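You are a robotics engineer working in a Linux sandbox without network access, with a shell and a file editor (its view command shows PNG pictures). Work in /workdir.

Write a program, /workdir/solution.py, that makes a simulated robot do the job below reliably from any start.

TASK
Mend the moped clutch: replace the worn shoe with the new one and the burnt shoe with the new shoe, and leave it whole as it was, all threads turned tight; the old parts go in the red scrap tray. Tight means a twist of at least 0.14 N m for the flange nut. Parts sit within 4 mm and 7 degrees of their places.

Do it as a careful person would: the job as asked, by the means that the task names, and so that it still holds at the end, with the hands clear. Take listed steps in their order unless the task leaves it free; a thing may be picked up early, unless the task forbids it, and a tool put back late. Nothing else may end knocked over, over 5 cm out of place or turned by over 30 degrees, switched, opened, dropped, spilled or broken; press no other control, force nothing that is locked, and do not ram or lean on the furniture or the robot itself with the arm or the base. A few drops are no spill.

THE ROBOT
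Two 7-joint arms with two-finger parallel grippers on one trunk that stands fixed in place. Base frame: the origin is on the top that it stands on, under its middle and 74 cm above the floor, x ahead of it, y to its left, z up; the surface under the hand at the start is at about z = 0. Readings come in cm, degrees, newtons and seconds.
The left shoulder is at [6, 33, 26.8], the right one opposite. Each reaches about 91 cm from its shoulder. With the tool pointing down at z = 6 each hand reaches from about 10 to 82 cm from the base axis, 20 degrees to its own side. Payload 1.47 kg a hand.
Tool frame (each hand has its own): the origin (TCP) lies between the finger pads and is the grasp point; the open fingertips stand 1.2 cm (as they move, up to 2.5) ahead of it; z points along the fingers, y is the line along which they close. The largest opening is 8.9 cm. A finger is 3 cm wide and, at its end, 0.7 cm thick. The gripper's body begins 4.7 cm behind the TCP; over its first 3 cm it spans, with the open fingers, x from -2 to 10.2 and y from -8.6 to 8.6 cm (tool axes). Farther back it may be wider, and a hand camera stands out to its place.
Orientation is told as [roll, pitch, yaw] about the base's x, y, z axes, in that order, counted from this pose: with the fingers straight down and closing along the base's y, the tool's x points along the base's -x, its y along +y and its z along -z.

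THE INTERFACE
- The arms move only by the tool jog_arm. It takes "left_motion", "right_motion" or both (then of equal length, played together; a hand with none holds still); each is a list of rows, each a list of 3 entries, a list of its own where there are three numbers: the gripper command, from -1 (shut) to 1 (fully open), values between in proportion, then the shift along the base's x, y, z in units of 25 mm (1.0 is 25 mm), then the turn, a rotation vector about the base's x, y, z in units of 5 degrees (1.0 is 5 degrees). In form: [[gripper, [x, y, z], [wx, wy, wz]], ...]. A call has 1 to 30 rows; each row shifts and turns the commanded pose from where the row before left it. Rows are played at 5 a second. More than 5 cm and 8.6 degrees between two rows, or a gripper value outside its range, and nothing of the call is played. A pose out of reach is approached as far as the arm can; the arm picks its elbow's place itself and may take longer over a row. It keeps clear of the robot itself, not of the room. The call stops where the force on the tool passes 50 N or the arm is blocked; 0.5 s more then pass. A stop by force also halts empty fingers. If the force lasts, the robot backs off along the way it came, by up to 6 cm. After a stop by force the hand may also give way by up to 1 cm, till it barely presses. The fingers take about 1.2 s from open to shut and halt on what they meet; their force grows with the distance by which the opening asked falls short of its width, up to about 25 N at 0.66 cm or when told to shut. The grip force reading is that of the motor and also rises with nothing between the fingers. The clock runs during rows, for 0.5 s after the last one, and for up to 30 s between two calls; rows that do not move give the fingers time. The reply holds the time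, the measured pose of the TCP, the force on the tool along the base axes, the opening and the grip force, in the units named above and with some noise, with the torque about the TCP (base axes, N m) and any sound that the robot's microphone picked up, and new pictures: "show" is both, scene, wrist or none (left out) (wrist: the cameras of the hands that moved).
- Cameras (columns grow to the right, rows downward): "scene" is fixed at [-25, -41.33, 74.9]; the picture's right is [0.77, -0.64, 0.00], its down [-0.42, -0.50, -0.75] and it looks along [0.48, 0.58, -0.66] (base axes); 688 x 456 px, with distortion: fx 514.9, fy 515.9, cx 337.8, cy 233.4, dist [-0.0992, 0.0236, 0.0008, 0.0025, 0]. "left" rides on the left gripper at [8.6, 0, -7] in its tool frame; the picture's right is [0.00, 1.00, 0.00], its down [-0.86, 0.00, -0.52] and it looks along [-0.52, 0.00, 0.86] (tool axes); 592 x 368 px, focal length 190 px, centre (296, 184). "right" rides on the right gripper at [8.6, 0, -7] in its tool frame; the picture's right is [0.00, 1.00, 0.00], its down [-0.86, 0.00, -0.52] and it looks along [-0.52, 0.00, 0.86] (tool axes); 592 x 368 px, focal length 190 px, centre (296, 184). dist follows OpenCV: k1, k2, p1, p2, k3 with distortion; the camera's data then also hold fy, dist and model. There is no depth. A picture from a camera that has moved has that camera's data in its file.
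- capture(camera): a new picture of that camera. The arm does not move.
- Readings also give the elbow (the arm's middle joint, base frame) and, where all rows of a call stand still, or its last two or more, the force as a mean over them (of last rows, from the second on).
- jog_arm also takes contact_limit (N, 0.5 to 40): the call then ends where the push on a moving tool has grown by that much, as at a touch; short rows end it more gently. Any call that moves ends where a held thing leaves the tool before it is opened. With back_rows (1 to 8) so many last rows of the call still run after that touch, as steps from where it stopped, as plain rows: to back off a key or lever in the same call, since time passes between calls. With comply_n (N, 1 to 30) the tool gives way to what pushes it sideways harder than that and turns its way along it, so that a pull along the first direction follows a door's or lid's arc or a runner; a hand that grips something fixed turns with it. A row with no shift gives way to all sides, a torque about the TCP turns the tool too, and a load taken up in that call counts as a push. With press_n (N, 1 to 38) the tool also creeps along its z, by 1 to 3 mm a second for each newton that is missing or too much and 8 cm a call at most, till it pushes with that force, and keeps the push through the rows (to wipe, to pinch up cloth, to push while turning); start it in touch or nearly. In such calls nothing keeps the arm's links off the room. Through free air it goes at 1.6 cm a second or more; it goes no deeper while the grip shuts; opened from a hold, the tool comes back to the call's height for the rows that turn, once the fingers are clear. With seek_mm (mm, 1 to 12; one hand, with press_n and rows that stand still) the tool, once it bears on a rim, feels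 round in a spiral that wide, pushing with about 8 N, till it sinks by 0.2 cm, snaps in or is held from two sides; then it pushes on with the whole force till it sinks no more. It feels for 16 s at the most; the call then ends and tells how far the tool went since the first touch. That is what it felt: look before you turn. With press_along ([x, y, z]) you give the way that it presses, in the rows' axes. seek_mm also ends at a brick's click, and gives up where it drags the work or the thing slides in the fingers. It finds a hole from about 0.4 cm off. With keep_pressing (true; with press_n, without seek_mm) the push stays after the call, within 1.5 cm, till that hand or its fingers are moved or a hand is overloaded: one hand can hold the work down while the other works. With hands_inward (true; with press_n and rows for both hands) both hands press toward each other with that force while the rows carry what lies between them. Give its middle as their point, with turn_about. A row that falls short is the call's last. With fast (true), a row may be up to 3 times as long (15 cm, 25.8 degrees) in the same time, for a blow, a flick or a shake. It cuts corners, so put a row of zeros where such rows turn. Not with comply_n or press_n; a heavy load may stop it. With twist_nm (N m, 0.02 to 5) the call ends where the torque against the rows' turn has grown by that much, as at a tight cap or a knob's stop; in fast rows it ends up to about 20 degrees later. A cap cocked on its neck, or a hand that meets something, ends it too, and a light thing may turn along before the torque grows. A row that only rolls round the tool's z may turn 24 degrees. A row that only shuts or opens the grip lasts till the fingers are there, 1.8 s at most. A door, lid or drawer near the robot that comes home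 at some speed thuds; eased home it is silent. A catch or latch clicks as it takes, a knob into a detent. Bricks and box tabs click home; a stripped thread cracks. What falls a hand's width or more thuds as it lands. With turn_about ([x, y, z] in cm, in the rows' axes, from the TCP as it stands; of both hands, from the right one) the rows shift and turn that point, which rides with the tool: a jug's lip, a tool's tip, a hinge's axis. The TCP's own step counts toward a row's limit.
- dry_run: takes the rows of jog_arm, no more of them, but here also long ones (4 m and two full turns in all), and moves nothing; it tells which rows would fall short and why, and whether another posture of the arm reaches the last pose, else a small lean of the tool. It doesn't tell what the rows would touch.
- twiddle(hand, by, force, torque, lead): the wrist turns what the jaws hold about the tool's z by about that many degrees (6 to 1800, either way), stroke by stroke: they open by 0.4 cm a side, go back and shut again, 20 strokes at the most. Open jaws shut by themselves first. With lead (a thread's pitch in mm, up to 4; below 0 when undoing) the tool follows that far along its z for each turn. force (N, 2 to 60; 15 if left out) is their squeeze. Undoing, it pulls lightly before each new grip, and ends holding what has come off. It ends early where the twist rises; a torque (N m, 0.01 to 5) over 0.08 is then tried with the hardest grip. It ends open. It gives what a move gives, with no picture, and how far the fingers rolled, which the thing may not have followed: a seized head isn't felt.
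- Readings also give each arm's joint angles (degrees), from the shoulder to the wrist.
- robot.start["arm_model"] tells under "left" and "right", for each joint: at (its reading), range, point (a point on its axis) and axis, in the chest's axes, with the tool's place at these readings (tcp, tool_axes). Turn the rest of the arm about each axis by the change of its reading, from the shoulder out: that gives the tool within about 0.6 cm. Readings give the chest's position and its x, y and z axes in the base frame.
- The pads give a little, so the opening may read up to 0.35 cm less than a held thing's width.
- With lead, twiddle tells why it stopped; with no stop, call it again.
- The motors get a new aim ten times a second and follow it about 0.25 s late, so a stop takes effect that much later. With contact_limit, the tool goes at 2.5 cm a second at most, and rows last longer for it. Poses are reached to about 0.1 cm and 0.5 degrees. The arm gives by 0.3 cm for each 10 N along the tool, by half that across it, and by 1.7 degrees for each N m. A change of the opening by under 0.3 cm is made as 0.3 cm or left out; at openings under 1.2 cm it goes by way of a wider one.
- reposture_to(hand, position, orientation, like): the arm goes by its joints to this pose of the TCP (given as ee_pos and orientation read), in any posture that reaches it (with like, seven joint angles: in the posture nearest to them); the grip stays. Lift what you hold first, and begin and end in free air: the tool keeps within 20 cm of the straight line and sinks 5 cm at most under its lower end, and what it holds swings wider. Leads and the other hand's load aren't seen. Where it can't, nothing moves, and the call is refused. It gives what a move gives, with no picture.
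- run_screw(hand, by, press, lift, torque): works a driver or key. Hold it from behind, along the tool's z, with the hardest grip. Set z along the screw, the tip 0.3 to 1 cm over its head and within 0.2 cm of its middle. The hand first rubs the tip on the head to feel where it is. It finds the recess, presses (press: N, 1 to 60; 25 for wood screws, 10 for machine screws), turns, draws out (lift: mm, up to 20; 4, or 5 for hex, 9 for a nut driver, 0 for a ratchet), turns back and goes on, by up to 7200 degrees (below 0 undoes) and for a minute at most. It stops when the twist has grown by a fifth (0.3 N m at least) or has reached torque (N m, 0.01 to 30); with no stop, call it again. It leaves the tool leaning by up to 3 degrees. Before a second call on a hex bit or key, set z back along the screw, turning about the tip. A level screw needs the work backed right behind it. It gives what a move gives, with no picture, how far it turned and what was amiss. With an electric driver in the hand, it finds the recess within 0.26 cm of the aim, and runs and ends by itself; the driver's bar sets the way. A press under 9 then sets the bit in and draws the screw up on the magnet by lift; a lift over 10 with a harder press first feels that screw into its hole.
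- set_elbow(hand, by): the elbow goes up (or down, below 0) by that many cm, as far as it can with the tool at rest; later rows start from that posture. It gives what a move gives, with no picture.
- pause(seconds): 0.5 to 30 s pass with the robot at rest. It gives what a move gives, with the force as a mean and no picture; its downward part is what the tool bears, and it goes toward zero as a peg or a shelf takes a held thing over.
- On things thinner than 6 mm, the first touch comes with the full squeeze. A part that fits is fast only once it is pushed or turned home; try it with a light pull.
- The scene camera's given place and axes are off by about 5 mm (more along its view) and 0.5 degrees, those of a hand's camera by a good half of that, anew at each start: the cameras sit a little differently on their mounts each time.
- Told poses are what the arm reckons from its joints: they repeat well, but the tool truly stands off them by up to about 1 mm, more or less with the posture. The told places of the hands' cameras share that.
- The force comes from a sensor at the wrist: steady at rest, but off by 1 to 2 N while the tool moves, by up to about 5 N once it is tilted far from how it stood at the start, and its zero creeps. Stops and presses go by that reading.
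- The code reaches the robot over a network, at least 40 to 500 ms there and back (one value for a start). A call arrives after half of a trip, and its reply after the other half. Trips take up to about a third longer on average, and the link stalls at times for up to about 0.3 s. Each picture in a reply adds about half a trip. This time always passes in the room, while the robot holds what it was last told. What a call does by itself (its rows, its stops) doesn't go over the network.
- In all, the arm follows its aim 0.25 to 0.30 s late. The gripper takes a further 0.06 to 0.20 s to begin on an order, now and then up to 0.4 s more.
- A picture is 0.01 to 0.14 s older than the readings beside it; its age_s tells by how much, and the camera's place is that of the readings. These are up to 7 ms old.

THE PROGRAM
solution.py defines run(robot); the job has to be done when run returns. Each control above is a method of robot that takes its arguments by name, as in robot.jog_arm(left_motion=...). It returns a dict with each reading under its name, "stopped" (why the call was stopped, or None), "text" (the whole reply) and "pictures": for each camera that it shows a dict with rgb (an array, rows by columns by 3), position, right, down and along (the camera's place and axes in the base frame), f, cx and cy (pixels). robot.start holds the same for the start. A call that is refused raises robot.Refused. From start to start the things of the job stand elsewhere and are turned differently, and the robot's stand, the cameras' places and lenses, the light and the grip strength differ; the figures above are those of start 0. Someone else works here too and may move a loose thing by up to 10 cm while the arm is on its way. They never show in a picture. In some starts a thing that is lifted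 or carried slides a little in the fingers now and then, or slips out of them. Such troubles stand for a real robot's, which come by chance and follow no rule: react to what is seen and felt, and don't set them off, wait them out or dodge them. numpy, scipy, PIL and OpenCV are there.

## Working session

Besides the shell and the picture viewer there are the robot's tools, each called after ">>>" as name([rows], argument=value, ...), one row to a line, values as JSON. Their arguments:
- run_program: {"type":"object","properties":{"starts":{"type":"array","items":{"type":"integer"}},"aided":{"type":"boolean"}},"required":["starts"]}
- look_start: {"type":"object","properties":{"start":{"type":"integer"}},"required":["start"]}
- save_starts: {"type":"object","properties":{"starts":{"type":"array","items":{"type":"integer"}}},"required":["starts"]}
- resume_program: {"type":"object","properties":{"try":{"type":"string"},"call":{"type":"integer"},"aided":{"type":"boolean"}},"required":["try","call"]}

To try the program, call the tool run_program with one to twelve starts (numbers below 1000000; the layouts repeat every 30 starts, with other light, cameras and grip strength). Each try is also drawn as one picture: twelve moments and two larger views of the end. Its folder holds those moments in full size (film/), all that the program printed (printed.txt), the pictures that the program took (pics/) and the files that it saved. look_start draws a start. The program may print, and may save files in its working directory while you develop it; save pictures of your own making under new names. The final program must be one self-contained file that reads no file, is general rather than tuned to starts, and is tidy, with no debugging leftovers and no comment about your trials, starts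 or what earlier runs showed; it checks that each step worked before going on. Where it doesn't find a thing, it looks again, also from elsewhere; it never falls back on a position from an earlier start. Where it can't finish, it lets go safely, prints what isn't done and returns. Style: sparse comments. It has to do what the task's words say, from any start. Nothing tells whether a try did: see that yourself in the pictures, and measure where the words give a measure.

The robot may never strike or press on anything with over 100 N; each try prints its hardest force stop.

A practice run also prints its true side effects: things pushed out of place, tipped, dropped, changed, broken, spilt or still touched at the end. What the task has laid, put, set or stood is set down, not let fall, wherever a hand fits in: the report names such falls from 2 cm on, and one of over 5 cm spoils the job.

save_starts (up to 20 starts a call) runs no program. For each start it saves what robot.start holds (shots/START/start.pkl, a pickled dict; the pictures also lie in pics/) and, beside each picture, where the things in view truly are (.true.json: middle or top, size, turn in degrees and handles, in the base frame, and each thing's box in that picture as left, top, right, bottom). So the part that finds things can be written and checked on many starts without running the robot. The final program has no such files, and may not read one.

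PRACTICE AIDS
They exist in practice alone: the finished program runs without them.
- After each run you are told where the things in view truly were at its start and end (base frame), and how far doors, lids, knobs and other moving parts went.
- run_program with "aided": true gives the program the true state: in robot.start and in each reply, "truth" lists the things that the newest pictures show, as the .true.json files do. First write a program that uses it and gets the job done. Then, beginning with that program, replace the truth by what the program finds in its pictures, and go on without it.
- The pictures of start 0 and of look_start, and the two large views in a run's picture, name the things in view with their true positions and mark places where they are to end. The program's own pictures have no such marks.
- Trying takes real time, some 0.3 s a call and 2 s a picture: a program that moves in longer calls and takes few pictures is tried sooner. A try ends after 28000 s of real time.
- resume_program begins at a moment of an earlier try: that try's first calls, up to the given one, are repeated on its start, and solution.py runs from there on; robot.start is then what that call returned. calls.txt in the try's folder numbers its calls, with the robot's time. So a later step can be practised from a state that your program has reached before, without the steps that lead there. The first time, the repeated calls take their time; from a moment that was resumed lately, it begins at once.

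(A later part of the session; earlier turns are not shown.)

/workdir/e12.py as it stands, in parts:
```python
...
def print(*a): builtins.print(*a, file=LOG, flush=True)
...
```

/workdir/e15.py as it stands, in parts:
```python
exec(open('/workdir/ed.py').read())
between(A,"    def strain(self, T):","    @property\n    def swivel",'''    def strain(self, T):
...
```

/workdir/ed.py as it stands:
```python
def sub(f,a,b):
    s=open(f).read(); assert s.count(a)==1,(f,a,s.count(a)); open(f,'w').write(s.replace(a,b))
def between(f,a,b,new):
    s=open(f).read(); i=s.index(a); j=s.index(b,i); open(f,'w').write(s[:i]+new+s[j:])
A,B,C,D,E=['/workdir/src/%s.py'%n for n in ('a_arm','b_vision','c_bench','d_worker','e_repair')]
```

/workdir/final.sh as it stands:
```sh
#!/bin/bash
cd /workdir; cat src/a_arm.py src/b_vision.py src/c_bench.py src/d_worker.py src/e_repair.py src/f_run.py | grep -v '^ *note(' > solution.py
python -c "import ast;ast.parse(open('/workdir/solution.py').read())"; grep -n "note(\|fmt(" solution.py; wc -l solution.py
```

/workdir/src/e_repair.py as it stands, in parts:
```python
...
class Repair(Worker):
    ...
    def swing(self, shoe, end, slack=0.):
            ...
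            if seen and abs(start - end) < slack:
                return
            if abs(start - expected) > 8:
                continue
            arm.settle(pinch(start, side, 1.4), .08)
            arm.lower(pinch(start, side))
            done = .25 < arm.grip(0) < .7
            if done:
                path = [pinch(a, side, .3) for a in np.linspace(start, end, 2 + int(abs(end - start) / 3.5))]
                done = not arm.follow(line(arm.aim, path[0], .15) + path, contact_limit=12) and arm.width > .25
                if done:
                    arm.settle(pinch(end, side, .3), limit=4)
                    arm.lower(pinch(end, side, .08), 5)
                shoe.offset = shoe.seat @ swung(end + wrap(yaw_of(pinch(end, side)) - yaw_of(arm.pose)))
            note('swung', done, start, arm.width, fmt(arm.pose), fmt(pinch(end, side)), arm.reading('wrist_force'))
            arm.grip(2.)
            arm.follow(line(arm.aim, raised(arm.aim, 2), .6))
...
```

View /workdir/v/s563.png

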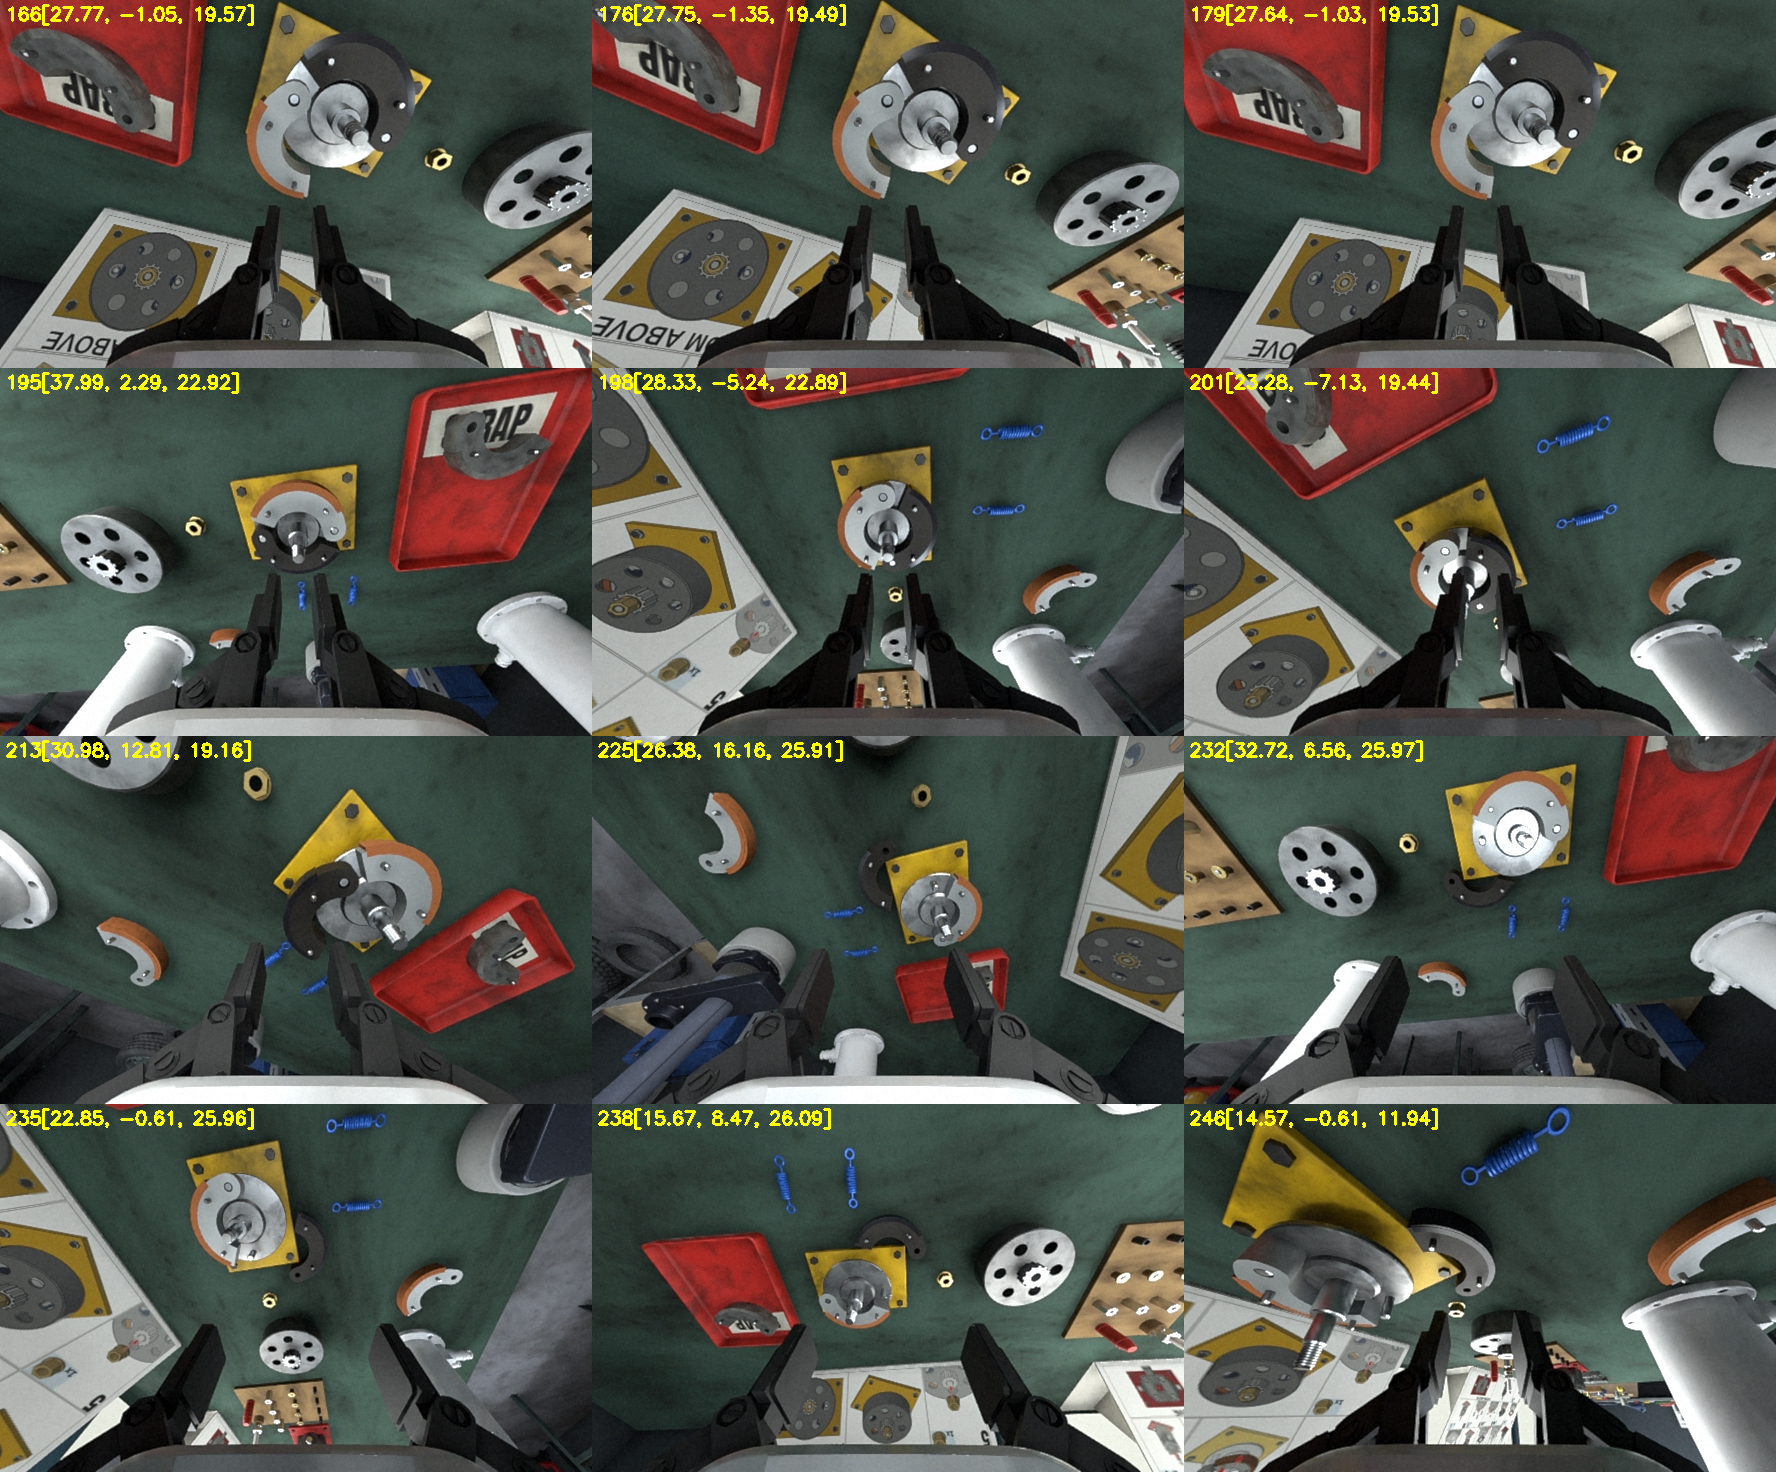

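```bash
cd /workdir && cat old/probe_last.py; cat > solution.py <<'EOF'
def run(robot):
    s = robot.start
    print(s.get('stopped'), s['left_ee_pos'], s['left_orientation'], s['left_width'], s['left_wrist_force'], s['left_joint angles'])
EOF
sed -n 140,160p runs/082_start563/calls.txt | sed 's/ s / /; s/_arm//; s/_run//; s/ture//' | tr '\n' ';'
```

```text
"""Replaces both shoes of the moped clutch with the left arm, guided by its hand camera.

Lengths are in cm, angles in degrees, and poses are 4 x 4 matrices in the base frame.
"""
import itertools
from contextlib import suppress
from functools import cached_property, partial

import cv2
import numpy as np
from scipy.ndimage import gaussian_filter1d
from scipy.sparse import csgraph, csr_matrix
from scipy.spatial import ConvexHull
from scipy.spatial.distance import cdist
from scipy.spatial.transform import Rotation


class Mishap(Exception):
    """A step did not work out."""


class FellShort(Mishap):
    """The arm could not follow its path."""


class Dropped(Mishap):
    """The held part has left the fingers."""


# ---------------------------------------------------------------- poses

DOWN = np.diag([-1., 1., -1., 1.])
EYE = np.eye(4)
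inv = np.linalg.inv
norm = np.linalg.norm


def spin(vector):
    T = np.eye(4)
    T[:3, :3] = cv2.Rodrigues(np.radians(np.array(vector, float)))[0]
    return T


def pose(x=0., y=0., z=0., yaw=0.):
    T = spin([0, 0, yaw])
    T[:3, 3] = x, y, z
    return T


def tool(x, y, z, yaw, pitch=0.):
    return pose(x, y, z, yaw) @ spin([0, pitch, 0]) @ DOWN


def nudge(six):
    return pose(*six[:3]) @ spin(six[3:])


def raised(T, by):
    return pose(z=by) @ T


def at_height(T, z):
    return raised(T, z - T[2, 3])


def apply(T, points):
    return np.asarray(points, float) @ T[:3, :3].T + T[:3, 3]


def wrap(angle, period=360):
    return (angle + period / 2) % period - period / 2


def polar(radius, angle, z=0.):
    a = np.radians(angle)
    return np.stack(np.broadcast_arrays(radius * np.cos(a), radius * np.sin(a), z), -1)


def yaw_of(T):
    return np.degrees(np.arctan2(-T[0, 1], T[1, 1]))


def tilt_of(T):
    return np.degrees(np.arccos(np.clip(T[2, 2], -1, 1)))


def level(T):
    return pose(*T[:3, 3], yaw_of(T))


def apart(A, B):
    return norm(A[:2, 3] - B[:2, 3])


def difference(A, B):
    """Shift and rotation vector from A to B along the base axes."""
    return B[:3, 3] - A[:3, 3], np.degrees(cv2.Rodrigues(B[:3, :3] @ A[:3, :3].T)[0].ravel())


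def line(A, B, step=2.5, turn=8.):
    shift, rotation = difference(A, B)
    n = int(max(1, np.ceil(norm(shift) / step), np.ceil(norm(rotation) / turn)))
    return [pose(*(A[:3, 3] + shift * k / n)) @ spin(rotation * k / n) @ pose(*-A[:3, 3]) @ A
            for k in range(1, n + 1)]


def angles_of(T):
    R = T @ DOWN
    return np.degrees([np.arctan2(R[2, 1], R[2, 2]), -np.arcsin(R[2, 0]), np.arctan2(R[1, 0], R[0, 0])])


# ---------------------------------------------------------------- the arm

OPEN = 8.9
WRIST = pose(z=-25)


def fingertip(width):
    return np.interp(width, [0, 2, 4, 6, OPEN], [2.48, 2.52, 2.45, 2.11, 1.25])


def finger_points(width, side):
    tip = fingertip(width)
    profile = [(0, tip), (.7, tip), (1.4, tip - 1), (2.1, -2.3), (3.1, -3.3), (4.2, -4.6), (0, -4.6)]
    return np.array([(x, side * (width / 2 + y), z) for x in (-1.4, -.5, .5, 1.4) for y, z in profile])


def hand_points(width):
    """Points on the underside of the gripper, its camera and the wrist, in the tool frame."""
    body = [(x, y, -4.7) for x in np.linspace(-2, 10.2, 9) for y in np.linspace(-3, 3, 5)]
    wrist = [polar(5.2, np.arange(0, 360, 20), z) for z in (-9, -14, -19, -24, -29)]
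    return np.vstack([finger_points(width, 1), finger_points(width, -1), body, [(10.5, -3, -9), (10.5, 3, -9)], *wrist])


class Arm:
    def __init__(self, robot, hand):
        self.robot, self.hand, self.reply = robot, hand, robot.start
        model = self.reply['arm_model'][hand]
        self.shoulder = (np.array(model['point'][0]) @ self.reply['chest axes'] + self.reply['chest position'])[:2]
        self.sense = np.sign(model['axis'][0][2])
        self.aim, self.opening, self.held_width = self.pose, self.width, 0

    def reading(self, name):
        return np.array(self.reply[f'{self.hand}_{name}'], float)

    @property
    def pose(self):
        roll, pitch, yaw = self.reading('orientation')
        return pose(*self.reading('ee_pos'), yaw) @ spin([0, pitch, 0]) @ spin([roll, 0, 0]) @ DOWN

    @property
    def z(self):
        return self.reading('ee_pos')[2]

    @property
    def width(self):
        return float(self.reading('width'))

    # ---- postures

    def bearing(self, T):
        """Distance and direction from the shoulder."""
        x, y = T[:2, 3] - self.shoulder
        return np.hypot(x, y), np.degrees(np.arctan2(y, x))

    def roll(self, T):
        """The last joint's angle at T with the elbow upright."""
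        return wrap(yaw_of(T) - self.bearing(T @ WRIST)[1] - 180)

    def over(self, T, z, roll=0, nearest=0):
        """The tool pointing down at height z over T, but no nearer to the shoulder than nearest."""
        reach, bearing = self.bearing(T)
        return tool(*self.shoulder + polar(max(reach, nearest), bearing)[:2], z, bearing + 180 + roll)

    def strain(self, T):
        """Grows as the wrist gets too near or far, straightens or bends sideways, and as the last joint nears its end."""
        wrist = T @ WRIST
        reach, bearing = self.bearing(wrist)
        forearm = pose(yaw=bearing) @ spin([0, 24 - 1.85 * wrist[2, 3], 0])
        outward, sideways, _ = T[:3, 2] @ forearm[:3, :3]
        folded = np.clip(21.5 - reach, 0, 1.5)  # the elbow is at its end stop
        return (1.2 * max(0, 22 - reach, reach - 67) ** 2 + 14 * folded + 1200 * max(0, outward + .33) ** 2
                + 15 * sideways ** 2 + (self.roll(T) / 105) ** 6)

    @property
    def wrist_flipped(self):
        return self.reading('joint angles')[5] < 0

    @property
    def swivel(self):
        """How far the arm is from its posture with the elbow upright."""
        joints = self.reading('joint angles')
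        return max(abs(joints[2]), abs(joints[4]) - 60, 180 * self.wrist_flipped)

    # ---- moves

    def call(self, name, **arguments):
        """Runs a control and returns why it stopped, or ''."""
        self.reply = getattr(self.robot, name)(**arguments)
        stopped = self.reply['stopped'] or ''
        shift, rotation = difference(self.aim, self.pose)
        if stopped or norm(shift) > .3 or norm(rotation) > 1.5:
            self.aim = self.pose
        else:  # moving the aim part of the way to the reading works off a steady error without hunting
            self.aim = pose(*(self.aim[:3, 3] + .5 * shift)) @ spin(.4 * rotation) @ pose(*-self.aim[:3, 3]) @ self.aim
        if self.held_width and (self.width < min(.25, self.held_width / 2) or 'left the tool' in stopped):
            self.held_width = 0
            raise Dropped('a part slipped out of the fingers')
        return stopped

    def rows(self, path):
        command = float(np.clip(2 * self.opening / OPEN - 1, -1, 1))
        steps = [difference(A, B) for A, B in zip([self.aim] + path, path)]
        return {self.hand + '_motion': [[command, (shift / 2.5).tolist(), (turn / 5).tolist()] for shift, turn in steps]}

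    def play(self, path, **options):
        rows, self.aim = self.rows(path), path[-1]
        return self.call('jog_arm', **rows, **options)

    def follow(self, path, **options):
        """Plays a list of poses; True if a touch ended it."""
        catch_ups = 2
        while path:
            part, path = path[:30], path[30:]
            stopped = self.play(part, **options)
            if stopped and 'left the tool' not in stopped:
                if 'contact_limit' in options:
                    return True
                raise (FellShort if 'near the other' in stopped else Mishap)(f'the arm was stopped ({stopped})')
            gaps = [max(norm(shift), norm(rotation) / 4) for shift, rotation in (difference(self.pose, T) for T in part)]
            if gaps[-1] > 1 and (stopped or not options):
                note('   lag', gaps[-1], fmt(self.pose), self.reading('joint angles').round())
                k, catch_ups = int(np.argmin(gaps)), catch_ups - 1
                if catch_ups < 0 or gaps[k] > 6 or norm(self.reading('wrist_force')) > 15:
                    raise FellShort('the arm did not get to its place')
                path = line(self.aim, part[k], .7, 3) + part[k + 1:] + path
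        return False

    def lean_along(self, path):
        """Plays poses that lean far a few at a time, and lifts the elbow whenever it swings out."""
        for k in range(0, len(path), 3):
            self.follow(path[k:k + 3])
            if self.swivel > 30:
                with suppress(self.robot.Refused):
                    self.call('set_elbow', hand=self.hand, by=20)

    def reaches(self, path):
        try:
            reply = self.robot.dry_run(**self.rows(path[::-1][::int(np.ceil(len(path) / 30))][::-1]))
        except self.robot.Refused:
            return False
        return 'fall short' not in reply['text']

    def go(self, goal, step=2.5):
        self.follow(line(self.aim, goal, step))

    def settle(self, goal, within=.04, limit=10):
        for _ in range(5):
            shift, rotation = difference(self.pose, goal)
            if norm(shift[:2]) < within and abs(shift[2]) < .15 and norm(rotation) < .5:
                break
            if self.follow(line(self.aim, goal, .5, 3), contact_limit=limit):
                break

    def lower(self, goal, limit=3., step=.25):
        """Goes to goal, slowly at the end; True if it touched something on the way."""
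        path = line(self.aim, goal, step)
        slow = min(len(path) - 1, 3)
        if slow:
            path = path[:-slow] + line(path[-slow - 1], goal, .1)
        return self.follow(path, contact_limit=limit)

    def grip(self, opening):
        self.opening, self.held_width = opening, 0
        self.play([self.aim] * 2)
        return self.width

    def reposture(self, goal, most=180):
        """Goes to goal and brings the elbow upright, in stages of at most that angle so that the hand keeps its place."""
        reach, bearing = self.bearing(goal @ WRIST)
        joints, upright = [0, 1, 2, 4, 6], [self.sense * bearing, 2 * reach - goal[2, 3] - 72, 0, 0, self.roll(goal)]
        for stages in range(1 if self.wrist_flipped else int(self.swivel / 25) + 1, 0, -1):
            if self.swivel > most * stages:
                raise FellShort('the elbow does not come upright')
            like = self.reading('joint angles')
            like[5] = abs(like[5])
            like[joints] += (upright - like[joints]) / stages
            self.aim = goal
            try:
                self.call('reposture_to', hand=self.hand, position=goal[:3, 3].tolist(),
                          orientation=angles_of(goal).tolist(), like=like.tolist())
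                note('   reposture', like.round(), self.reading('joint angles').round(), self.reply['stopped'])
            except self.robot.Refused as reason:
                self.aim = self.pose
                if stages == 1:
                    raise FellShort(f'the {self.hand} arm could not change its posture ({reason})')

    # ---- ways, given as reach, bearing, the tool's turn against the bearing, its lean and its height

    def unfold(self, T):
        reach, bearing = self.bearing(T)
        last_joint = wrap(self.roll(T) + self.reading('joint angles')[6] - self.roll(self.pose))
        turn = last_joint + 180 + wrap(yaw_of(T) - bearing - last_joint - 180)
        return np.array([reach, bearing, turn, *difference(DOWN, inv(level(T)) @ T)[1], T[2, 3]])

    def fold(self, way):
        """The poses along a way."""
        T = np.tile(EYE, (len(way), 1, 1))
        yaws = Rotation.from_rotvec(np.outer(way[:, 1] + way[:, 2], [0, 0, 1]), degrees=True)
        T[:, :3, :3] = (yaws * Rotation.from_rotvec(way[:, 3:6], degrees=True)).as_matrix()
        T[:, :3, 3] = polar(way[:, 0], way[:, 1], way[:, 6]) + [*self.shoulder, 0]
        return T @ DOWN

    @staticmethod
    def spans(A, B):
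        """Level distance and angle between stations of a way."""
        change = B - A
        return (np.hypot(change[..., 0], np.radians(change[..., 1]) * (A + B)[..., 0] / 2),
                abs(change[..., 1] + change[..., 2]) + norm(change[..., 3:6], axis=-1))

    def pace(self, way, step, turn=8.):
        """A way in even stages of at most that step (one, or one for each leg) and turn."""
        distance, angle = self.spans(way[:-1], way[1:])
        times = np.r_[0, np.maximum(np.hypot(distance, np.diff(way[:, 6])) / step, angle / turn).cumsum()]
        stages = np.linspace(0, times[-1], int(times[-1]) + 2)
        return np.transpose([np.interp(stages, times, column) for column in way.T])

    def sweep(self, goal, step):
        return list(self.fold(self.pace(np.array([self.unfold(self.aim), self.unfold(goal)]), step))[1:])


# ---------------------------------------------------------------- pictures

TINTS = {'yellow': (.5, .5, -1), 'orange': (1, -1, 0), 'blue': (-.8, -.2, 1), 'red': (1, -.5, -.5),
         'light': (.33, .33, .33), 'any': (0, 0, 0)}


def between(value, low, high, soft=.04):
    return np.clip(np.minimum(value - low, high - value) / (2 * soft) + .5, 0, 1)


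class View:
    """A picture of the hand camera. mount is the error of the camera's told pose."""

    def __init__(self, picture, mount, hand, width):
        self.rgb = picture['rgb'].astype(np.float32)
        self.light = 255 * (self.rgb / 255) ** 1.6
        told = pose(*picture['position'])
        told[:3, :3] = np.transpose([picture['right'], picture['down'], picture['along']])
        self.camera = told @ mount
        self.focal = picture['f']
        self.centre = np.array([picture['cx'], picture['cy']]) - .5
        self.size = np.array(self.rgb.shape[1::-1])
        self.fingers = self.cover([apply(hand, finger_points(width, side)) for side in (1, -1)], 2)
        self.fingers[int(.88 * self.size[1]):] = True
        self.colours = self.classify()

    def classify(self):
        red, green, blue = cv2.split(np.log(cv2.GaussianBlur(self.rgb, (0, 0), .6) + 4))
        r, b = red - green, blue - green
        greenish = (between(r, -.5, -.12) * between(b, -.4, .08) > .5) & ~self.fingers
        bright = green - np.median(green[greenish] if greenish.any() else green)
        if greenish.mean() > .05:  # the mat serves as a colour reference
            r, b = r - np.median(r[greenish]) - .25, b - np.median(b[greenish]) - .14
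        colours = {'mat': between(r, -.5, -.13) * between(b, -.4, .04),
                   'yellow': between(r, -.1, .5) * between(b, -9, -.7),
                   'orange': between(r, .2, .85) * between(b, -9, -.15),
                   'red': between(r, .7, 9) * between(b, -.5, .4),
                   'blue': between(r, -9, -.15) * between(b, .2, 9),
                   'brass': between(r, -.05, .4) * between(b, -9, -.14),
                   'grey': between(r, -.13, .15) * between(b, -.2, .2)}
        colours['light'] = colours['grey'] * between(bright, .4, 9, .15)
        colours['plain'] = between(r, -.13, .3) * between(b, -.35, .2)
< truncated lines 374-1678 >
...     points = np.vstack([shoe.shape.points, apply(grip, hand)])
        for tries in range(5):
            self.floor.update(self.solids(but=[self.arm]) + taken)
            ranked = []
            for x, y, yaw in itertools.product(np.arange(-6, 6.1, .5), (-2, -1, 0, 1, 2), range(0, 360, 15)):
                T = self.tray.pose @ pose(x, y, .4, yaw) @ rest
                room = self.floor.room(apply(T, points))
                if room > 0:
                    ranked.append((6 / min(room, 1) - apply(T, shoe.shape.points)[:, 0].min(), T))
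            place = self.carry(shoe, (T for _, T in sorted(ranked, key=lambda option: option[0])))
            was, view = self.tray.pose, self.look()
            if self.held_by in SHOE.grips:
                self.sight_load(view)
            if not self.refit(self.tray, [view], (.4, .4, 0, 0, 0, 3), (14, 9, 6, 4, 2.5, 1.5)):
                self.search(self.tray)
            elif self.set_down(shoe, self.tray.pose @ inv(was) @ place, tries):
                views = [self.look()] + self.circle(pose(*apply(shoe.pose, shoe.shape.middle)), 14, (45, -45), 2)
                if not self.refit(shoe, views, (.4, .4, .1, 2, 2, 4)):
                    self.locate(shoe)
                return
            else:
                taken.append(prism(ring(2, centre=apply(place, shoe.shape.middle)), 0, 3))
        raise Mishap(f'the {shoe.name} could not be laid in the tray')

    def in_tray(self, shoe):
        body = apply(inv(self.tray.pose) @ shoe.pose, shoe.shape.points)
        return not shoe.holder and (abs(body[:, :2]) < [9.6, 7.6]).all()

    def remove_shoe(self, shoe):
        if shoe.holder is self.plate:
            self.swing(shoe, SWING, 4)
        for tries in range(5):
            try:
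                self.fetch(shoe)
            except Mishap:
                if not self.in_tray(shoe):
                    raise
            else:
                on_edge = abs(shoe.pose[2, 2]) < .7
                (self.park if on_edge and tries < 2 else self.scrap)(shoe)
            if self.in_tray(shoe):
                return shoe.place(shoe.pose, self.tray)
        raise Mishap(f'the {shoe.name} does not lie in the tray')

    def fit_shoe(self, k):
        shoe = self.new[k]
        shoe.seat, shoe.grip = self.old[k].seat, self.old[k].grip
        for _ in range(4):
            if shoe.holder is not self.plate:
                self.bring_home(shoe, shoe.seat @ swung(SWING))
                self.release(shoe, shoe.pose, self.plate)
            self.swing(shoe, 0)
            if shoe.holder is self.plate and self.sits(shoe, shoe.seat, 1.3):
                return
        raise Mishap('a new shoe does not sit right')

    def refit_part(self, part, seat):
        for _ in range(4):
            self.bring_home(part, seat)
            self.release(part, self.plate.pose @ seat, self.plate)
            if self.sits(part, seat):
                return
        raise Mishap(f'the {part.name} does not sit right')

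    def fit_spring(self, k):
        spring = self.springs[k]
        posts = np.vstack([apply(shoe.offset, POSTS) for shoe in self.new])
        ends = np.array([posts[norm(posts - eye, axis=1).argmin()] for eye in apply(spring.seat, SPRING.eyes)])
        x, y, _ = ends[0] - ends[1]
        note('span', np.hypot(x, y))
        self.refit_part(spring, pose(*ends.mean(0)[:2], spring.seat[2, 3], np.degrees(np.arctan2(y, x))))

    def tighten_nut(self):
        """Screws the nut down from the start of its thread; True if it has come to be tight on the bell."""
        arm, nut, start = self.arm, self.nut, self.arm.aim
        arm.held_width = 0
        for _ in range(8):
            stopped = arm.call('twiddle', hand=arm.hand, by=720, force=30, lead=PITCH, torque=TORQUE)
            note('twiddle', stopped, fmt(arm.pose), arm.width, arm.reading('joint angles').round())
            arm.opening, gap = nut.grip.opening, arm.z - (self.plate.pose @ nut.seat @ inv(nut.offset))[2, 3]
            if stopped or gap < -.3:
                break
            arm.follow(arm.sweep(at_height(start, arm.z), 1))
        note('gap', gap)
        self.release(nut, at_height(level(nut.pose), nut.seat[2, 3] + max(gap, 0)), self.plate)
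        return 'torque asked for' in stopped and gap < .3

    def fit_nut(self):
        arm, nut = self.arm, self.nut
        starts = [raised(nut.seat, THREAD) @ pose(yaw=yaw) for yaw in range(0, 360, 60)]
        for _ in range(3):
            if nut.holder is self.plate:
                self.undo_nut()
            self.bring_home(nut, min(starts, key=lambda T: abs(arm.roll(self.plate.pose @ T @ nut.grip.pose) - 90)))
            if self.tighten_nut():
                return
        raise Mishap('the nut is not tight')

    def steps(self):
        yield 'finding the parts', self.survey
        yield 'measuring the clutch', self.calibrate
        for part in [self.nut, self.bell] + self.springs:
            yield f'taking the {part.name} off', partial(self.put_aside, part)
        yield 'telling the old shoes apart', self.tell_shoes_apart
        for k, old in enumerate(self.old):
            yield f'scrapping the {old.name}', partial(self.remove_shoe, old)
            yield f'fitting a new shoe for the {old.name}', partial(self.fit_shoe, k)
        for k in (0, 1):
            yield 'hooking a spring on', partial(self.fit_spring, k)
        yield 'putting the bell on', partial(self.refit_part, self.bell, BELL_SEAT)
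        yield 'tightening the nut', self.fit_nut

    def persist(self, step):
        """Does a step; goes on with it after a slip, and tries once more after another mishap."""
        slips, retries = 6, 1
        while True:
            try:
                return step()
            except Dropped:
                note('DROPPED', self.load.name, fmt(self.load.pose), self.arm.width)
                slips -= 1
                self.let_go()
                if not slips:
                    raise
            except Mishap:
                note('MISHAP', repr(__import__('sys').exc_info()[1]))
                retries -= 1
                if retries < 0 or not self.floor:
                    raise
                self.rise(16)

    def withdraw(self):
        """Puts down what is still in the hand and takes the hand clear."""
        if self.load:
            with suppress(Mishap, self.robot.Refused):
                self.park(self.load)
        if self.load:
            self.arm.lower(at_height(self.arm.aim, 2.6), 3, .4)
            self.release(self.load, self.load.pose)
        self.rise(24)


import builtins, pickle, base64, traceback, time, zlib
LOG = open('log.txt', 'w')
CALLS = [0]
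CLOCK = [0.]
TRUTH = {}
def fmt(T):
    lean = difference(level(T) @ (DOWN if T[2, 2] < 0 else np.eye(4)), T)[1]
    return '(%.2f %.2f %.2f y%.1f t%.1f,%.1f)' % (*T[:3, 3], yaw_of(T), lean[0], lean[1])
def note(*a):
    out, a = [], list(a)
    while a:
        x = a.pop(0)
        if isinstance(x, Fit):
            T = a.pop(0); s, r = difference(T, x.pose)
            if T[2, 2] < 0: s, r = T[:3, :3].T @ s, T[:3, :3].T @ r
            x = '%s n%d %.2f d%s r%s' % ('ok' if x.good else 'BAD', x.count, x.share, s.round(2), r.round(1))
        elif isinstance(x, np.ndarray): x = x.round(2)
        elif isinstance(x, float): x = round(x, 2)
        elif isinstance(x, str): x = x.replace('\n', ' | ')
        out.append(x)
    builtins.print('[%d %.0f]' % (CALLS[0], CLOCK[0]), *out, file=LOG, flush=True)
class Spy:
    def __init__(self, robot): self.r = robot; self.start = robot.start; self.Refused = robot.Refused
    def __getattr__(self, name):
        def call(**k):
            CALLS[0] += 1
            job = JOB[0]
            if name == 'jog_arm' and SLIP and job.load and job.arm.held_width and 'contact_limit' not in k and len(k['left_motion']) > 7 and SLIPS.get(id(job.load), 0) < SLIP[0] and RNG.random() < SLIP[1]:
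                n = RNG.integers(1, min(len(k['left_motion']), SLIP[2])); SLIPS[id(job.load)] = SLIPS.get(id(job.load), 0) + 1
                rows = k['left_motion'][:n + 3]
                for row in rows[n:]: row[0] = min(1., 2 * (job.arm.width + .8) / OPEN - 1)
                self.r.jog_arm(left_motion=rows); k = dict(left_motion=[[-1, [0, 0, 0], [0, 0, 0]]] * 2); CALLS[0] += 1
                note('INJECT', job.load.name, int(n))
            reply = getattr(self.r, name)(**k)
            CLOCK[0] = reply.get('t', CLOCK[0])
            if name == 'capture' and k['camera'] == 'left':
                arm = JOB[0].arm
                pickle.dump((reply['pictures']['left'], arm.pose, arm.width, JOB[0].camera_error, [(p.name, type(p.shape).__name__, p.pose, getattr(p.holder, 'name', 'arm' if p.holder else None)) for p in JOB[0].parts], reply.get('truth')), open('c%03d.pkl' % CALLS[0], 'wb'))
                TRUTH['t'] = reply.get('truth')
            if name == 'dry_run' and 'fall short' in reply['text']: note('   short:', reply['text'].split('(row')[1][:70].replace('\n', ' '))
            if name not in ('capture', 'dry_run') and 'passed its limit' in (reply['stopped'] or ''): note('   FORCE', name, reply['stopped'][:110], reply['left_ee_pos'], reply['left_orientation'], reply['left_joint angles'], [(f.name, f.lineno) for f in traceback.extract_stack()][-8:])
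            if name == 'jog_arm' and 'contact_limit' in k and VERBOSE: note('   touch', len(k['left_motion']), (reply['stopped'] or '-')[:260], reply['left_ee_pos'], reply['left_orientation'], reply['left_wrist_force'], reply['left_joint angles'])
            if name == 'jog_arm' and reply['stopped'] and 'contact_limit' not in k: note('   STOP', reply['stopped'][:70], reply['left_ee_pos'], reply['left_width'])
            if name != 'capture' and name != 'dry_run' and 'sound' in reply['text'].lower(): note('   SOUND', [l for l in reply['text'].split('\n') if 'sound' in l.lower()])
            return reply
        return call
_examine = Worker.examine
def examine(self, part, views, reach):
    pickle.dump(dict(views=[(v.rgb.astype(np.uint8), v.camera, v.focal, v.centre, v.fingers) for v in views], reach=reach, k=self.parts.index(part), hills=self.floor.hills.astype(np.float16), truth=TRUTH.get('t'),
                     parts=[(p.name, type(p.shape).__name__, p.pose) for p in self.parts]), open('e%03d.pkl' % CALLS[0], 'wb'))
    T, ok = _examine(self, part, views, reach)
    mid = apply(T, (part.shape.points.min(0) + part.shape.points.max(0)) / 2)
    true = [t for t in TRUTH.get('t') or [] if part.name in t['name'] and 'centre' in t]
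    true = min(true, key=lambda t: norm(mid - t['centre'])) if true else None
    note('   found', part.name, ok, mid, 'yaw %.0f tilt %.0f' % (yaw_of(T), tilt_of(T)), 'TRUE', true and (true['centre'], true['yaw'], true.get('tilt')))
    return T, ok
Worker.examine = examine
JOB = [None]
VERBOSE = False
SLIP, SLIPS, RNG = None, {}, np.random.default_rng()
SHAPES = dict(CARRIER=CARRIER, PLATE=PLATE, TRAY=TRAY, SHOE=SHOE, OLD_SHOE=OLD_SHOE, SPRING=SPRING, NUT=NUT, BELL=BELL)
def save(job, k):
    P = job.parts
    def ref(v):
        if isinstance(v, Part): return ('part', P.index(v))
        if isinstance(v, list) and v and isinstance(v[0], Part): return ('parts', [P.index(p) for p in v])
        return ('plain', v)
    d = dict(step=k, calls=CALLS[0], start={n: job.robot.start[n] for n in ('arm_model', 'chest position', 'chest axes')},
             arm={n: v for n, v in vars(job.arm).items() if n in ('aim', 'opening', 'held_width')},
             hills=job.floor.hills.astype(np.float16),
             parts=[(p.name, [n for n, s in SHAPES.items() if s is p.shape][0], p.offset, p.seat,
                     None if p.grip is None else p.shape.grips.index(p.grip),
                     'arm' if p.holder is job.arm else P.index(p.holder) if p.holder else None) for p in P],
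             rest={n: ref(v) for n, v in vars(job).items() if n not in ('robot', 'arm', 'parts', 'floor', 'views', 'held_by', 'chance')})
    open('state%02d.txt' % k, 'w').write('%d\n%s' % (CALLS[0], base64.b64encode(zlib.compress(pickle.dumps(d))).decode()))
def restore(robot, text):
    d = pickle.loads(zlib.decompress(base64.b64decode(text)))
    CALLS[0] = d['calls']
    robot.start = {**robot.pause(seconds=.5), **d['start']}
    job = Repair(robot); vars(job.arm).update(d['arm'])
    for name, shape, offset, seat, grip, _ in d['parts']:
        p = job.add(name, SHAPES[shape], offset); p.seat = seat; p.grip = None if grip is None else p.shape.grips[grip]
    for p, row in zip(job.parts, d['parts']): p.holder = job.arm if row[5] == 'arm' else None if row[5] is None else job.parts[row[5]]
    for n, (kind, v) in d['rest'].items(): setattr(job, n, job.parts[v] if kind == 'part' else [job.parts[i] for i in v] if kind == 'parts' else v)
    job.camera_error = getattr(job, 'mount', job.camera_error)
    job.floor = Floor.__new__(Floor); job.floor.hills = d['hills'].astype(np.float32); job.floor.update(job.solids())
    return job, d['step'] + 1
def run(robot):
    robot = Spy(robot); t0 = time.time()
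    job, first = restore(robot, STATE) if STATE else (Repair(robot), 0)
    JOB[0] = job
    try:
        for k, (name, step) in enumerate(job.steps()):
            if first <= k <= LAST:
                note('=====', k, name, 'real %.0f' % (time.time() - t0))
                job.persist(step); save(job, k)
        job.withdraw(); note('END', 'real %.0f' % (time.time() - t0)); print('END')
    except Exception as e:
        note('FAILED', repr(e), [(f.name, f.lineno) for f in traceback.extract_tb(e.__traceback__)]); print('FAILED', repr(e))
LAST = 99
STATE = None
def run(robot):
    arm = Arm(robot, 'left'); arm.opening = 0
    def show(tag): print(tag, fmt(arm.pose), arm.reading('joint angles').round(), arm.reading('elbow').round())
    def jump(goal):
        reach, bearing = arm.bearing(goal @ WRIST)
        like = arm.reading('joint angles'); like[[0, 1, 2, 4, 6]] = [arm.sense * bearing, 2 * reach - goal[2, 3] - 72, 0, 0, arm.roll(goal)]
        try:
            arm.aim = goal
            arm.call('reposture_to', hand='left', position=goal[:3, 3].tolist(), orientation=angles_of(goal).tolist(), like=like.tolist())
            show(f'like {like.round()}'); return True
        except robot.Refused as e:
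            arm.aim = arm.pose; print('refused', like.round(), str(e)[:60])
    show('start')
    if arm.z < 27: arm.go(at_height(arm.aim, 28)); show('risen')
    for _ in range(2):
        try: arm.call('set_elbow', hand='left', by=20); show('set_elbow')
        except robot.Refused as e: print('refused', str(e)[:100])
    jump(arm.over(pose(24.5, 8), 30)) or jump(arm.over(pose(26, -5), 30)) or jump(arm.aim)
140 407.9 jog;141 408.2 dry;142 409.5 jog;143 409.7 cap;144 412.1 jog;145 414.9 jog;146 416.6 jog;147 418.6 jog;148 420.1 jog;149 421.6 jog;150 421.9 dry;151 423.0 jog;152 423.2 cap;153 423.7 dry;154 424.9 jog;155 425.1 cap;156 427.4 jog;157 430.1 jog;158 431.8 jog;159 436.2 jog;160 437.2 jog;
```

>>> resume_program(try="082_start563", call=220)

```text
start 563: the program ran to its end; ended at 532 s after 0 calls; force stops 1, the hardest at 50 N; side effects: none; picture: runs/089_start563/film.png
truly, at the start (base frame, cm): new shoe middle [6.1, 17.9, 1.4], turned -115.0 degrees; new shoe middle [41.1, 26.2, 1.4], turned -91.0 degrees; blue shoe spring middle [29.7, 5.7, 5.9], turned 175.0 degrees; blue shoe spring middle [29.3, 0.3, 5.9], turned 175.0 degrees; clutch bell middle [29.5, 3.0, 6.1], turned -90.0 degrees; flange nut middle [29.5, 3.0, 9.3], turned -90.0 degrees; worn shoe middle [31.4, 2.8, 4.9], turned -90.0 degrees; burnt shoe middle [27.6, 3.2, 4.9], turned 90.0 degrees; red scrap tray top [30.5, -16.5, 0.4], turned -90.0 degrees; long head nut middle [36.0, 40.6, 2.1], turned -90.0 degrees; red plug cap middle [41.4, 43.8, 3.4], turned -90.0 degrees; thick washer middle [30.8, 40.6, 2.1], turned -90.0 degrees; clutch leaflet middle [59.7, 2.9, 13.3], turned -88.0 degrees; long head nut middle [36.0, 45.0, 2.1], turned -90.0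 degrees; red scrap tray middle [30.5, -16.5, 1.3], turned -90.0 degrees; hollow dowel middle [25.6, 40.6, 1.6], turned -90.0 degrees
truly, at the end (base frame, cm): new shoe middle [6.1, 17.9, 1.4], turned -115.0 degrees; new shoe middle [31.4, 2.9, 4.9], turned -89.0 degrees; blue shoe spring middle [16.0, 4.0, 0.5], turned 175.0 degrees; blue shoe spring middle [16.1, -4.1, 0.5], turned 176.0 degrees; clutch bell middle [28.1, 25.9, 2.5], turned -90.0 degrees; flange nut middle [30.0, 15.9, 0.7], turned -59.0 degrees; worn shoe middle [34.8, -17.3, 1.8], turned 90.0 degrees; burnt shoe middle [23.1, 7.8, 1.4], turned 96.0 degrees; red scrap tray top [30.5, -16.5, 0.4], turned -90.0 degrees; red scrap tray middle [30.5, -16.5, 1.3], turned -90.0 degrees; hollow dowel middle [25.6, 40.6, 1.6], turned -90.0 degrees; thick washer middle [30.8, 40.6, 2.1], turned -90.0 degrees; long head nut middle [36.0, 40.6, 2.1], turned -90.0 degrees; hollow dowel middle [25.6, 45.0, 1.6], turned -90.0 degrees; thick washer middle [30.8, 45.0, 2.1], turned -90.0 degrees; clutch leaflet middle [59.7, 2.9, 13.3], turned -88.0 degrees
stopped in row 8 (left hand): the force on the tool changed by as much as was asked; the commanded pose now lies on the row's line, as far along as the tool got [21.2, 8.91, 4.2] [0.1, -26.2, 54.7] 4.05 [-0.1, 0.1, -0.3] [32.2, -0.7, 38.4, 153.3, -28.9, 46.9, -31.1]
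```

>>> resume_program(try="082_start563", call=218)

```text
start 563: the program ran to its end; ended at 528 s after 0 calls; force stops 1, the hardest at 50 N; side effects: none; picture: runs/090_start563/film.png
truly, at the start (base frame, cm): new shoe middle [6.1, 17.9, 1.4], turned -115.0 degrees; new shoe middle [41.1, 26.2, 1.4], turned -91.0 degrees; blue shoe spring middle [29.7, 5.7, 5.9], turned 175.0 degrees; blue shoe spring middle [29.3, 0.3, 5.9], turned 175.0 degrees; clutch bell middle [29.5, 3.0, 6.1], turned -90.0 degrees; flange nut middle [29.5, 3.0, 9.3], turned -90.0 degrees; worn shoe middle [31.4, 2.8, 4.9], turned -90.0 degrees; burnt shoe middle [27.6, 3.2, 4.9], turned 90.0 degrees; red scrap tray top [30.5, -16.5, 0.4], turned -90.0 degrees; long head nut middle [36.0, 40.6, 2.1], turned -90.0 degrees; red plug cap middle [41.4, 43.8, 3.4], turned -90.0 degrees; thick washer middle [30.8, 40.6, 2.1], turned -90.0 degrees; clutch leaflet middle [59.7, 2.9, 13.3], turned -88.0 degrees; long head nut middle [36.0, 45.0, 2.1], turned -90.0 degrees; red scrap tray middle [30.5, -16.5, 1.3], turned -90.0 degrees; hollow dowel middle [25.6, 40.6, 1.6], turned -90.0 degrees
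truly, at the end (base frame, cm): new shoe middle [6.1, 17.9, 1.4], turned -115.0 degrees; new shoe middle [31.4, 2.9, 4.9], turned -89.0 degrees; blue shoe spring middle [16.0, 4.0, 0.5], turned 175.0 degrees; blue shoe spring middle [16.1, -4.1, 0.5], turned 176.0 degrees; clutch bell middle [28.1, 25.9, 2.5], turned -90.0 degrees; flange nut middle [30.0, 15.9, 0.7], turned -59.0 degrees; worn shoe middle [34.8, -17.3, 1.8], turned 90.0 degrees; burnt shoe middle [23.2, 7.8, 1.4], turned 96.0 degrees; red scrap tray top [30.5, -16.5, 0.4], turned -90.0 degrees; red scrap tray middle [30.5, -16.5, 1.3], turned -90.0 degrees; hollow dowel middle [25.6, 40.6, 1.6], turned -90.0 degrees; thick washer middle [30.8, 40.6, 2.1], turned -90.0 degrees; long head nut middle [36.0, 40.6, 2.1], turned -90.0 degrees; hollow dowel middle [25.6, 45.0, 1.6], turned -90.0 degrees; clutch leaflet middle [59.7, 2.9, 13.3], turned -88.0 degrees; thick washer middle [30.8, 45.0, 2.1], turned -90.0 degrees
None [20.75, 8.18, 9.38] [0.1, -25.7, 55.2] 4.05 [-0.2, 0.2, -0.3] [35.3, -11.5, 37.7, 151.5, -16.4, 54.7, -41.7]
```

>>> resume_program(try="082_start563", call=166)

```text
start 563: the program ran to its end; ended at 444 s after 0 calls; force stops 1, the hardest at 50 N; side effects: none; picture: runs/091_start563/film.png
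truly, at the start (base frame, cm): new shoe middle [6.1, 17.9, 1.4], turned -115.0 degrees; new shoe middle [41.1, 26.2, 1.4], turned -91.0 degrees; blue shoe spring middle [29.7, 5.7, 5.9], turned 175.0 degrees; blue shoe spring middle [29.3, 0.3, 5.9], turned 175.0 degrees; clutch bell middle [29.5, 3.0, 6.1], turned -90.0 degrees; flange nut middle [29.5, 3.0, 9.3], turned -90.0 degrees; worn shoe middle [31.4, 2.8, 4.9], turned -90.0 degrees; burnt shoe middle [27.6, 3.2, 4.9], turned 90.0 degrees; red scrap tray top [30.5, -16.5, 0.4], turned -90.0 degrees; long head nut middle [36.0, 40.6, 2.1], turned -90.0 degrees; red plug cap middle [41.4, 43.8, 3.4], turned -90.0 degrees; thick washer middle [30.8, 40.6, 2.1], turned -90.0 degrees; clutch leaflet middle [59.7, 2.9, 13.3], turned -88.0 degrees; long head nut middle [36.0, 45.0, 2.1], turned -90.0 degrees; red scrap tray middle [30.5, -16.5, 1.3], turned -90.0 degrees; hollow dowel middle [25.6, 40.6, 1.6], turned -90.0 degrees
truly, at the end (base frame, cm): new shoe middle [6.1, 17.9, 1.4], turned -115.0 degrees; new shoe middle [31.4, 2.9, 4.9], turned -89.0 degrees; blue shoe spring middle [16.0, 4.0, 0.5], turned 175.0 degrees; blue shoe spring middle [16.1, -4.1, 0.5], turned 176.0 degrees; clutch bell middle [28.1, 25.9, 2.5], turned -90.0 degrees; flange nut middle [30.0, 15.9, 0.7], turned -59.0 degrees; worn shoe middle [34.8, -17.3, 1.8], turned 90.0 degrees; burnt shoe middle [27.5, 3.2, 4.9], turned 90.0 degrees; red scrap tray top [30.5, -16.5, 0.4], turned -90.0 degrees; red scrap tray middle [30.5, -16.5, 1.3], turned -90.0 degrees; clutch leaflet middle [59.7, 2.9, 13.3], turned -88.0 degrees; thick washer middle [30.8, 40.6, 2.1], turned -90.0 degrees; long head nut middle [36.0, 40.6, 2.1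], turned -90.0 degrees; hollow dowel middle [25.6, 40.6, 1.6], turned -90.0 degrees; red plug cap middle [41.4, 43.8, 3.4], turned -90.0 degrees; thick washer middle [30.8, 45.0, 2.1], turned -90.0 degrees
None [32.16, 5.59, 8.24] [-0.1, 0.2, 66.5] 2.0 [0.2, 0.1, -0.4] [37.4, -2.4, 9.0, 146.9, 0.8, 35.3, -67.8]
```

>>> resume_program(try="082_start563", call=147)

```text
start 563: the program ran to its end; ended at 419 s after 0 calls; force stops 1, the hardest at 50 N; side effects: clutch new1 is still touched; picture: runs/092_start563/film.png
truly, at the start (base frame, cm): new shoe middle [6.1, 17.9, 1.4], turned -115.0 degrees; new shoe middle [41.1, 26.2, 1.4], turned -91.0 degrees; blue shoe spring middle [29.7, 5.7, 5.9], turned 175.0 degrees; blue shoe spring middle [29.3, 0.3, 5.9], turned 175.0 degrees; clutch bell middle [29.5, 3.0, 6.1], turned -90.0 degrees; flange nut middle [29.5, 3.0, 9.3], turned -90.0 degrees; worn shoe middle [31.4, 2.8, 4.9], turned -90.0 degrees; burnt shoe middle [27.6, 3.2, 4.9], turned 90.0 degrees; red scrap tray top [30.5, -16.5, 0.4], turned -90.0 degrees; long head nut middle [36.0, 40.6, 2.1], turned -90.0 degrees; red plug cap middle [41.4, 43.8, 3.4], turned -90.0 degrees; thick washer middle [30.8, 40.6, 2.1], turned -90.0 degrees; clutch leaflet middle [59.7, 2.9, 13.3], turned -88.0 degrees; long head nut middle [36.0, 45.0, 2.1], turned -90.0 degrees; red scrap tray middle [30.5, -16.5, 1.3], turned -90.0 degrees; hollow dowel middle [25.6, 40.6, 1.6], turned -90.0 degrees
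truly, at the end (base frame, cm): new shoe middle [6.1, 17.9, 1.4], turned -115.0 degrees; new shoe middle [33.3, 0.7, 4.9], turned -130.0 degrees; blue shoe spring middle [16.0, 4.0, 0.5], turned 175.0 degrees; blue shoe spring middle [16.1, -4.1, 0.5], turned 176.0 degrees; clutch bell middle [28.1, 25.9, 2.5], turned -90.0 degrees; flange nut middle [30.0, 15.9, 0.7], turned -59.0 degrees; worn shoe middle [34.8, -17.3, 1.8], turned 90.0 degrees; burnt shoe middle [27.5, 3.2, 4.9], turned 90.0 degrees; red scrap tray top [30.5, -16.5, 0.4], turned -90.0 degrees; red scrap tray middle [30.5, -16.5, 1.3], turned -90.0 degrees; clutch leaflet middle [59.7, 2.9, 13.3], turned -88.0 degrees; long head nut middle [36.0, 40.6, 2.1], turned -90.0 degrees; thick washer middle [30.8, 40.6, 2.1], turned -90.0 degrees; hollow dowel middle [25.6, 40.6, 1.6], turned -90.0 degrees; red plug cap middle [41.4, 43.8, 3.4], turned -90.0 degrees; long head nut middle [36.0, 45.0, 2.1], turned -90.0 degrees
stopped in row 7 (left hand): the force on the tool passed its limit at 50 N (the readings are from after the stop); the commanded pose is now the measured one [35.48, 2.43, 8.48] [-0.1, -0.1, 28.1] 0.0 [1.3, 0.3, 1.1] [37.8, 5.1, 8.2, 137.3, -1.3, 37.5, -104.8]
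```

```bash
cd /workdir && python - <<'EOF'
exec(open('/workdir/ed.py').read())
sub(E, "2 + int(abs(end - start) / 3.5))", "2 + int(abs(end - start) / 2))")
EOF
./final.sh && python lint.py | grep -v ^comment; awk 'length > 126' solution.py | wc -l; sed -n '/^class View/,/def unlike/p' solution.py
```

```text
1835 solution.py
unused local spot score
unused def run
0
class View:
    """A picture of the hand camera. mount is the error of the camera's told pose, mat the hue of the mat if known."""

    def __init__(self, picture, mount, hand, width, mat=None):
        self.rgb = picture['rgb'].astype(np.float32)
        self.light = 255 * (self.rgb / 255) ** 1.6
        told = pose(*picture['position'])
        told[:3, :3] = np.transpose([picture['right'], picture['down'], picture['along']])
        self.camera = told @ mount
        self.focal = picture['f']
        self.centre = np.array([picture['cx'], picture['cy']]) - .5
        self.size = np.array(self.rgb.shape[1::-1])
        self.fingers = self.cover([apply(hand, finger_points(width, side)) for side in (1, -1)], 2)
        self.fingers[int(.88 * self.size[1]):] = True
        self.mat, shades = self.balance(mat)
        self.colours = self.classify(*cv2.split(shades))

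    def balance(self, mat):
        """The mat's hue, and the logarithms of the pixels with the mat as a reference for colour and brightness."""
        shades = np.log(cv2.GaussianBlur(self.rgb, (0, 0), .6) + 4)
        hues, green = shades - shades[..., 1:2], shades[..., 1]
        mat = np.percentile(hues[~self.fingers], 30, axis=0) if mat is None else mat
        greenish = (abs(hues - mat + [.08, 0, 0]) < [.19, 1, .24]).all(2) & ~self.fingers
        mat = np.median(hues[greenish], 0) if greenish.mean() > .05 else mat
        cast, usual = mat + [.25, 0, .14], np.median(green[greenish] if greenish.any() else green)
        return mat, np.minimum(shades - cast, np.log(259) - cast.max()) - usual

    def classify(self, red, green, blue):
        r, b = red - green, blue - green
        colours = {'mat': between(r, -.5, -.13) * between(b, -.4, .04),
                   'yellow': between(r, -.1, .5) * between(b, -9, -.7),
                   'orange': between(r, .2, .85) * between(b, -9, -.15),
                   'red': between(r, .7, 9) * between(b, -.5, .4),
                   'blue': between(r, -9, -.15) * between(b, .2, 9),
                   'brass': between(r, -.05, .4) * between(b, -9, -.14),
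                   'grey': between(r, -.13, .15) * between(b, -.2, .2)}
        colours['light'] = colours['grey'] * between(green, .4, 9, .15)
        colours['plain'] = between(r, -.13, .3) * between(b, -.35, .2)
        colours['bluish'] = between(b, .14, 9)
        return {name: (image * ~self.fingers).astype(np.float32) for name, image in colours.items()}

    def unlike(self, mask):
```

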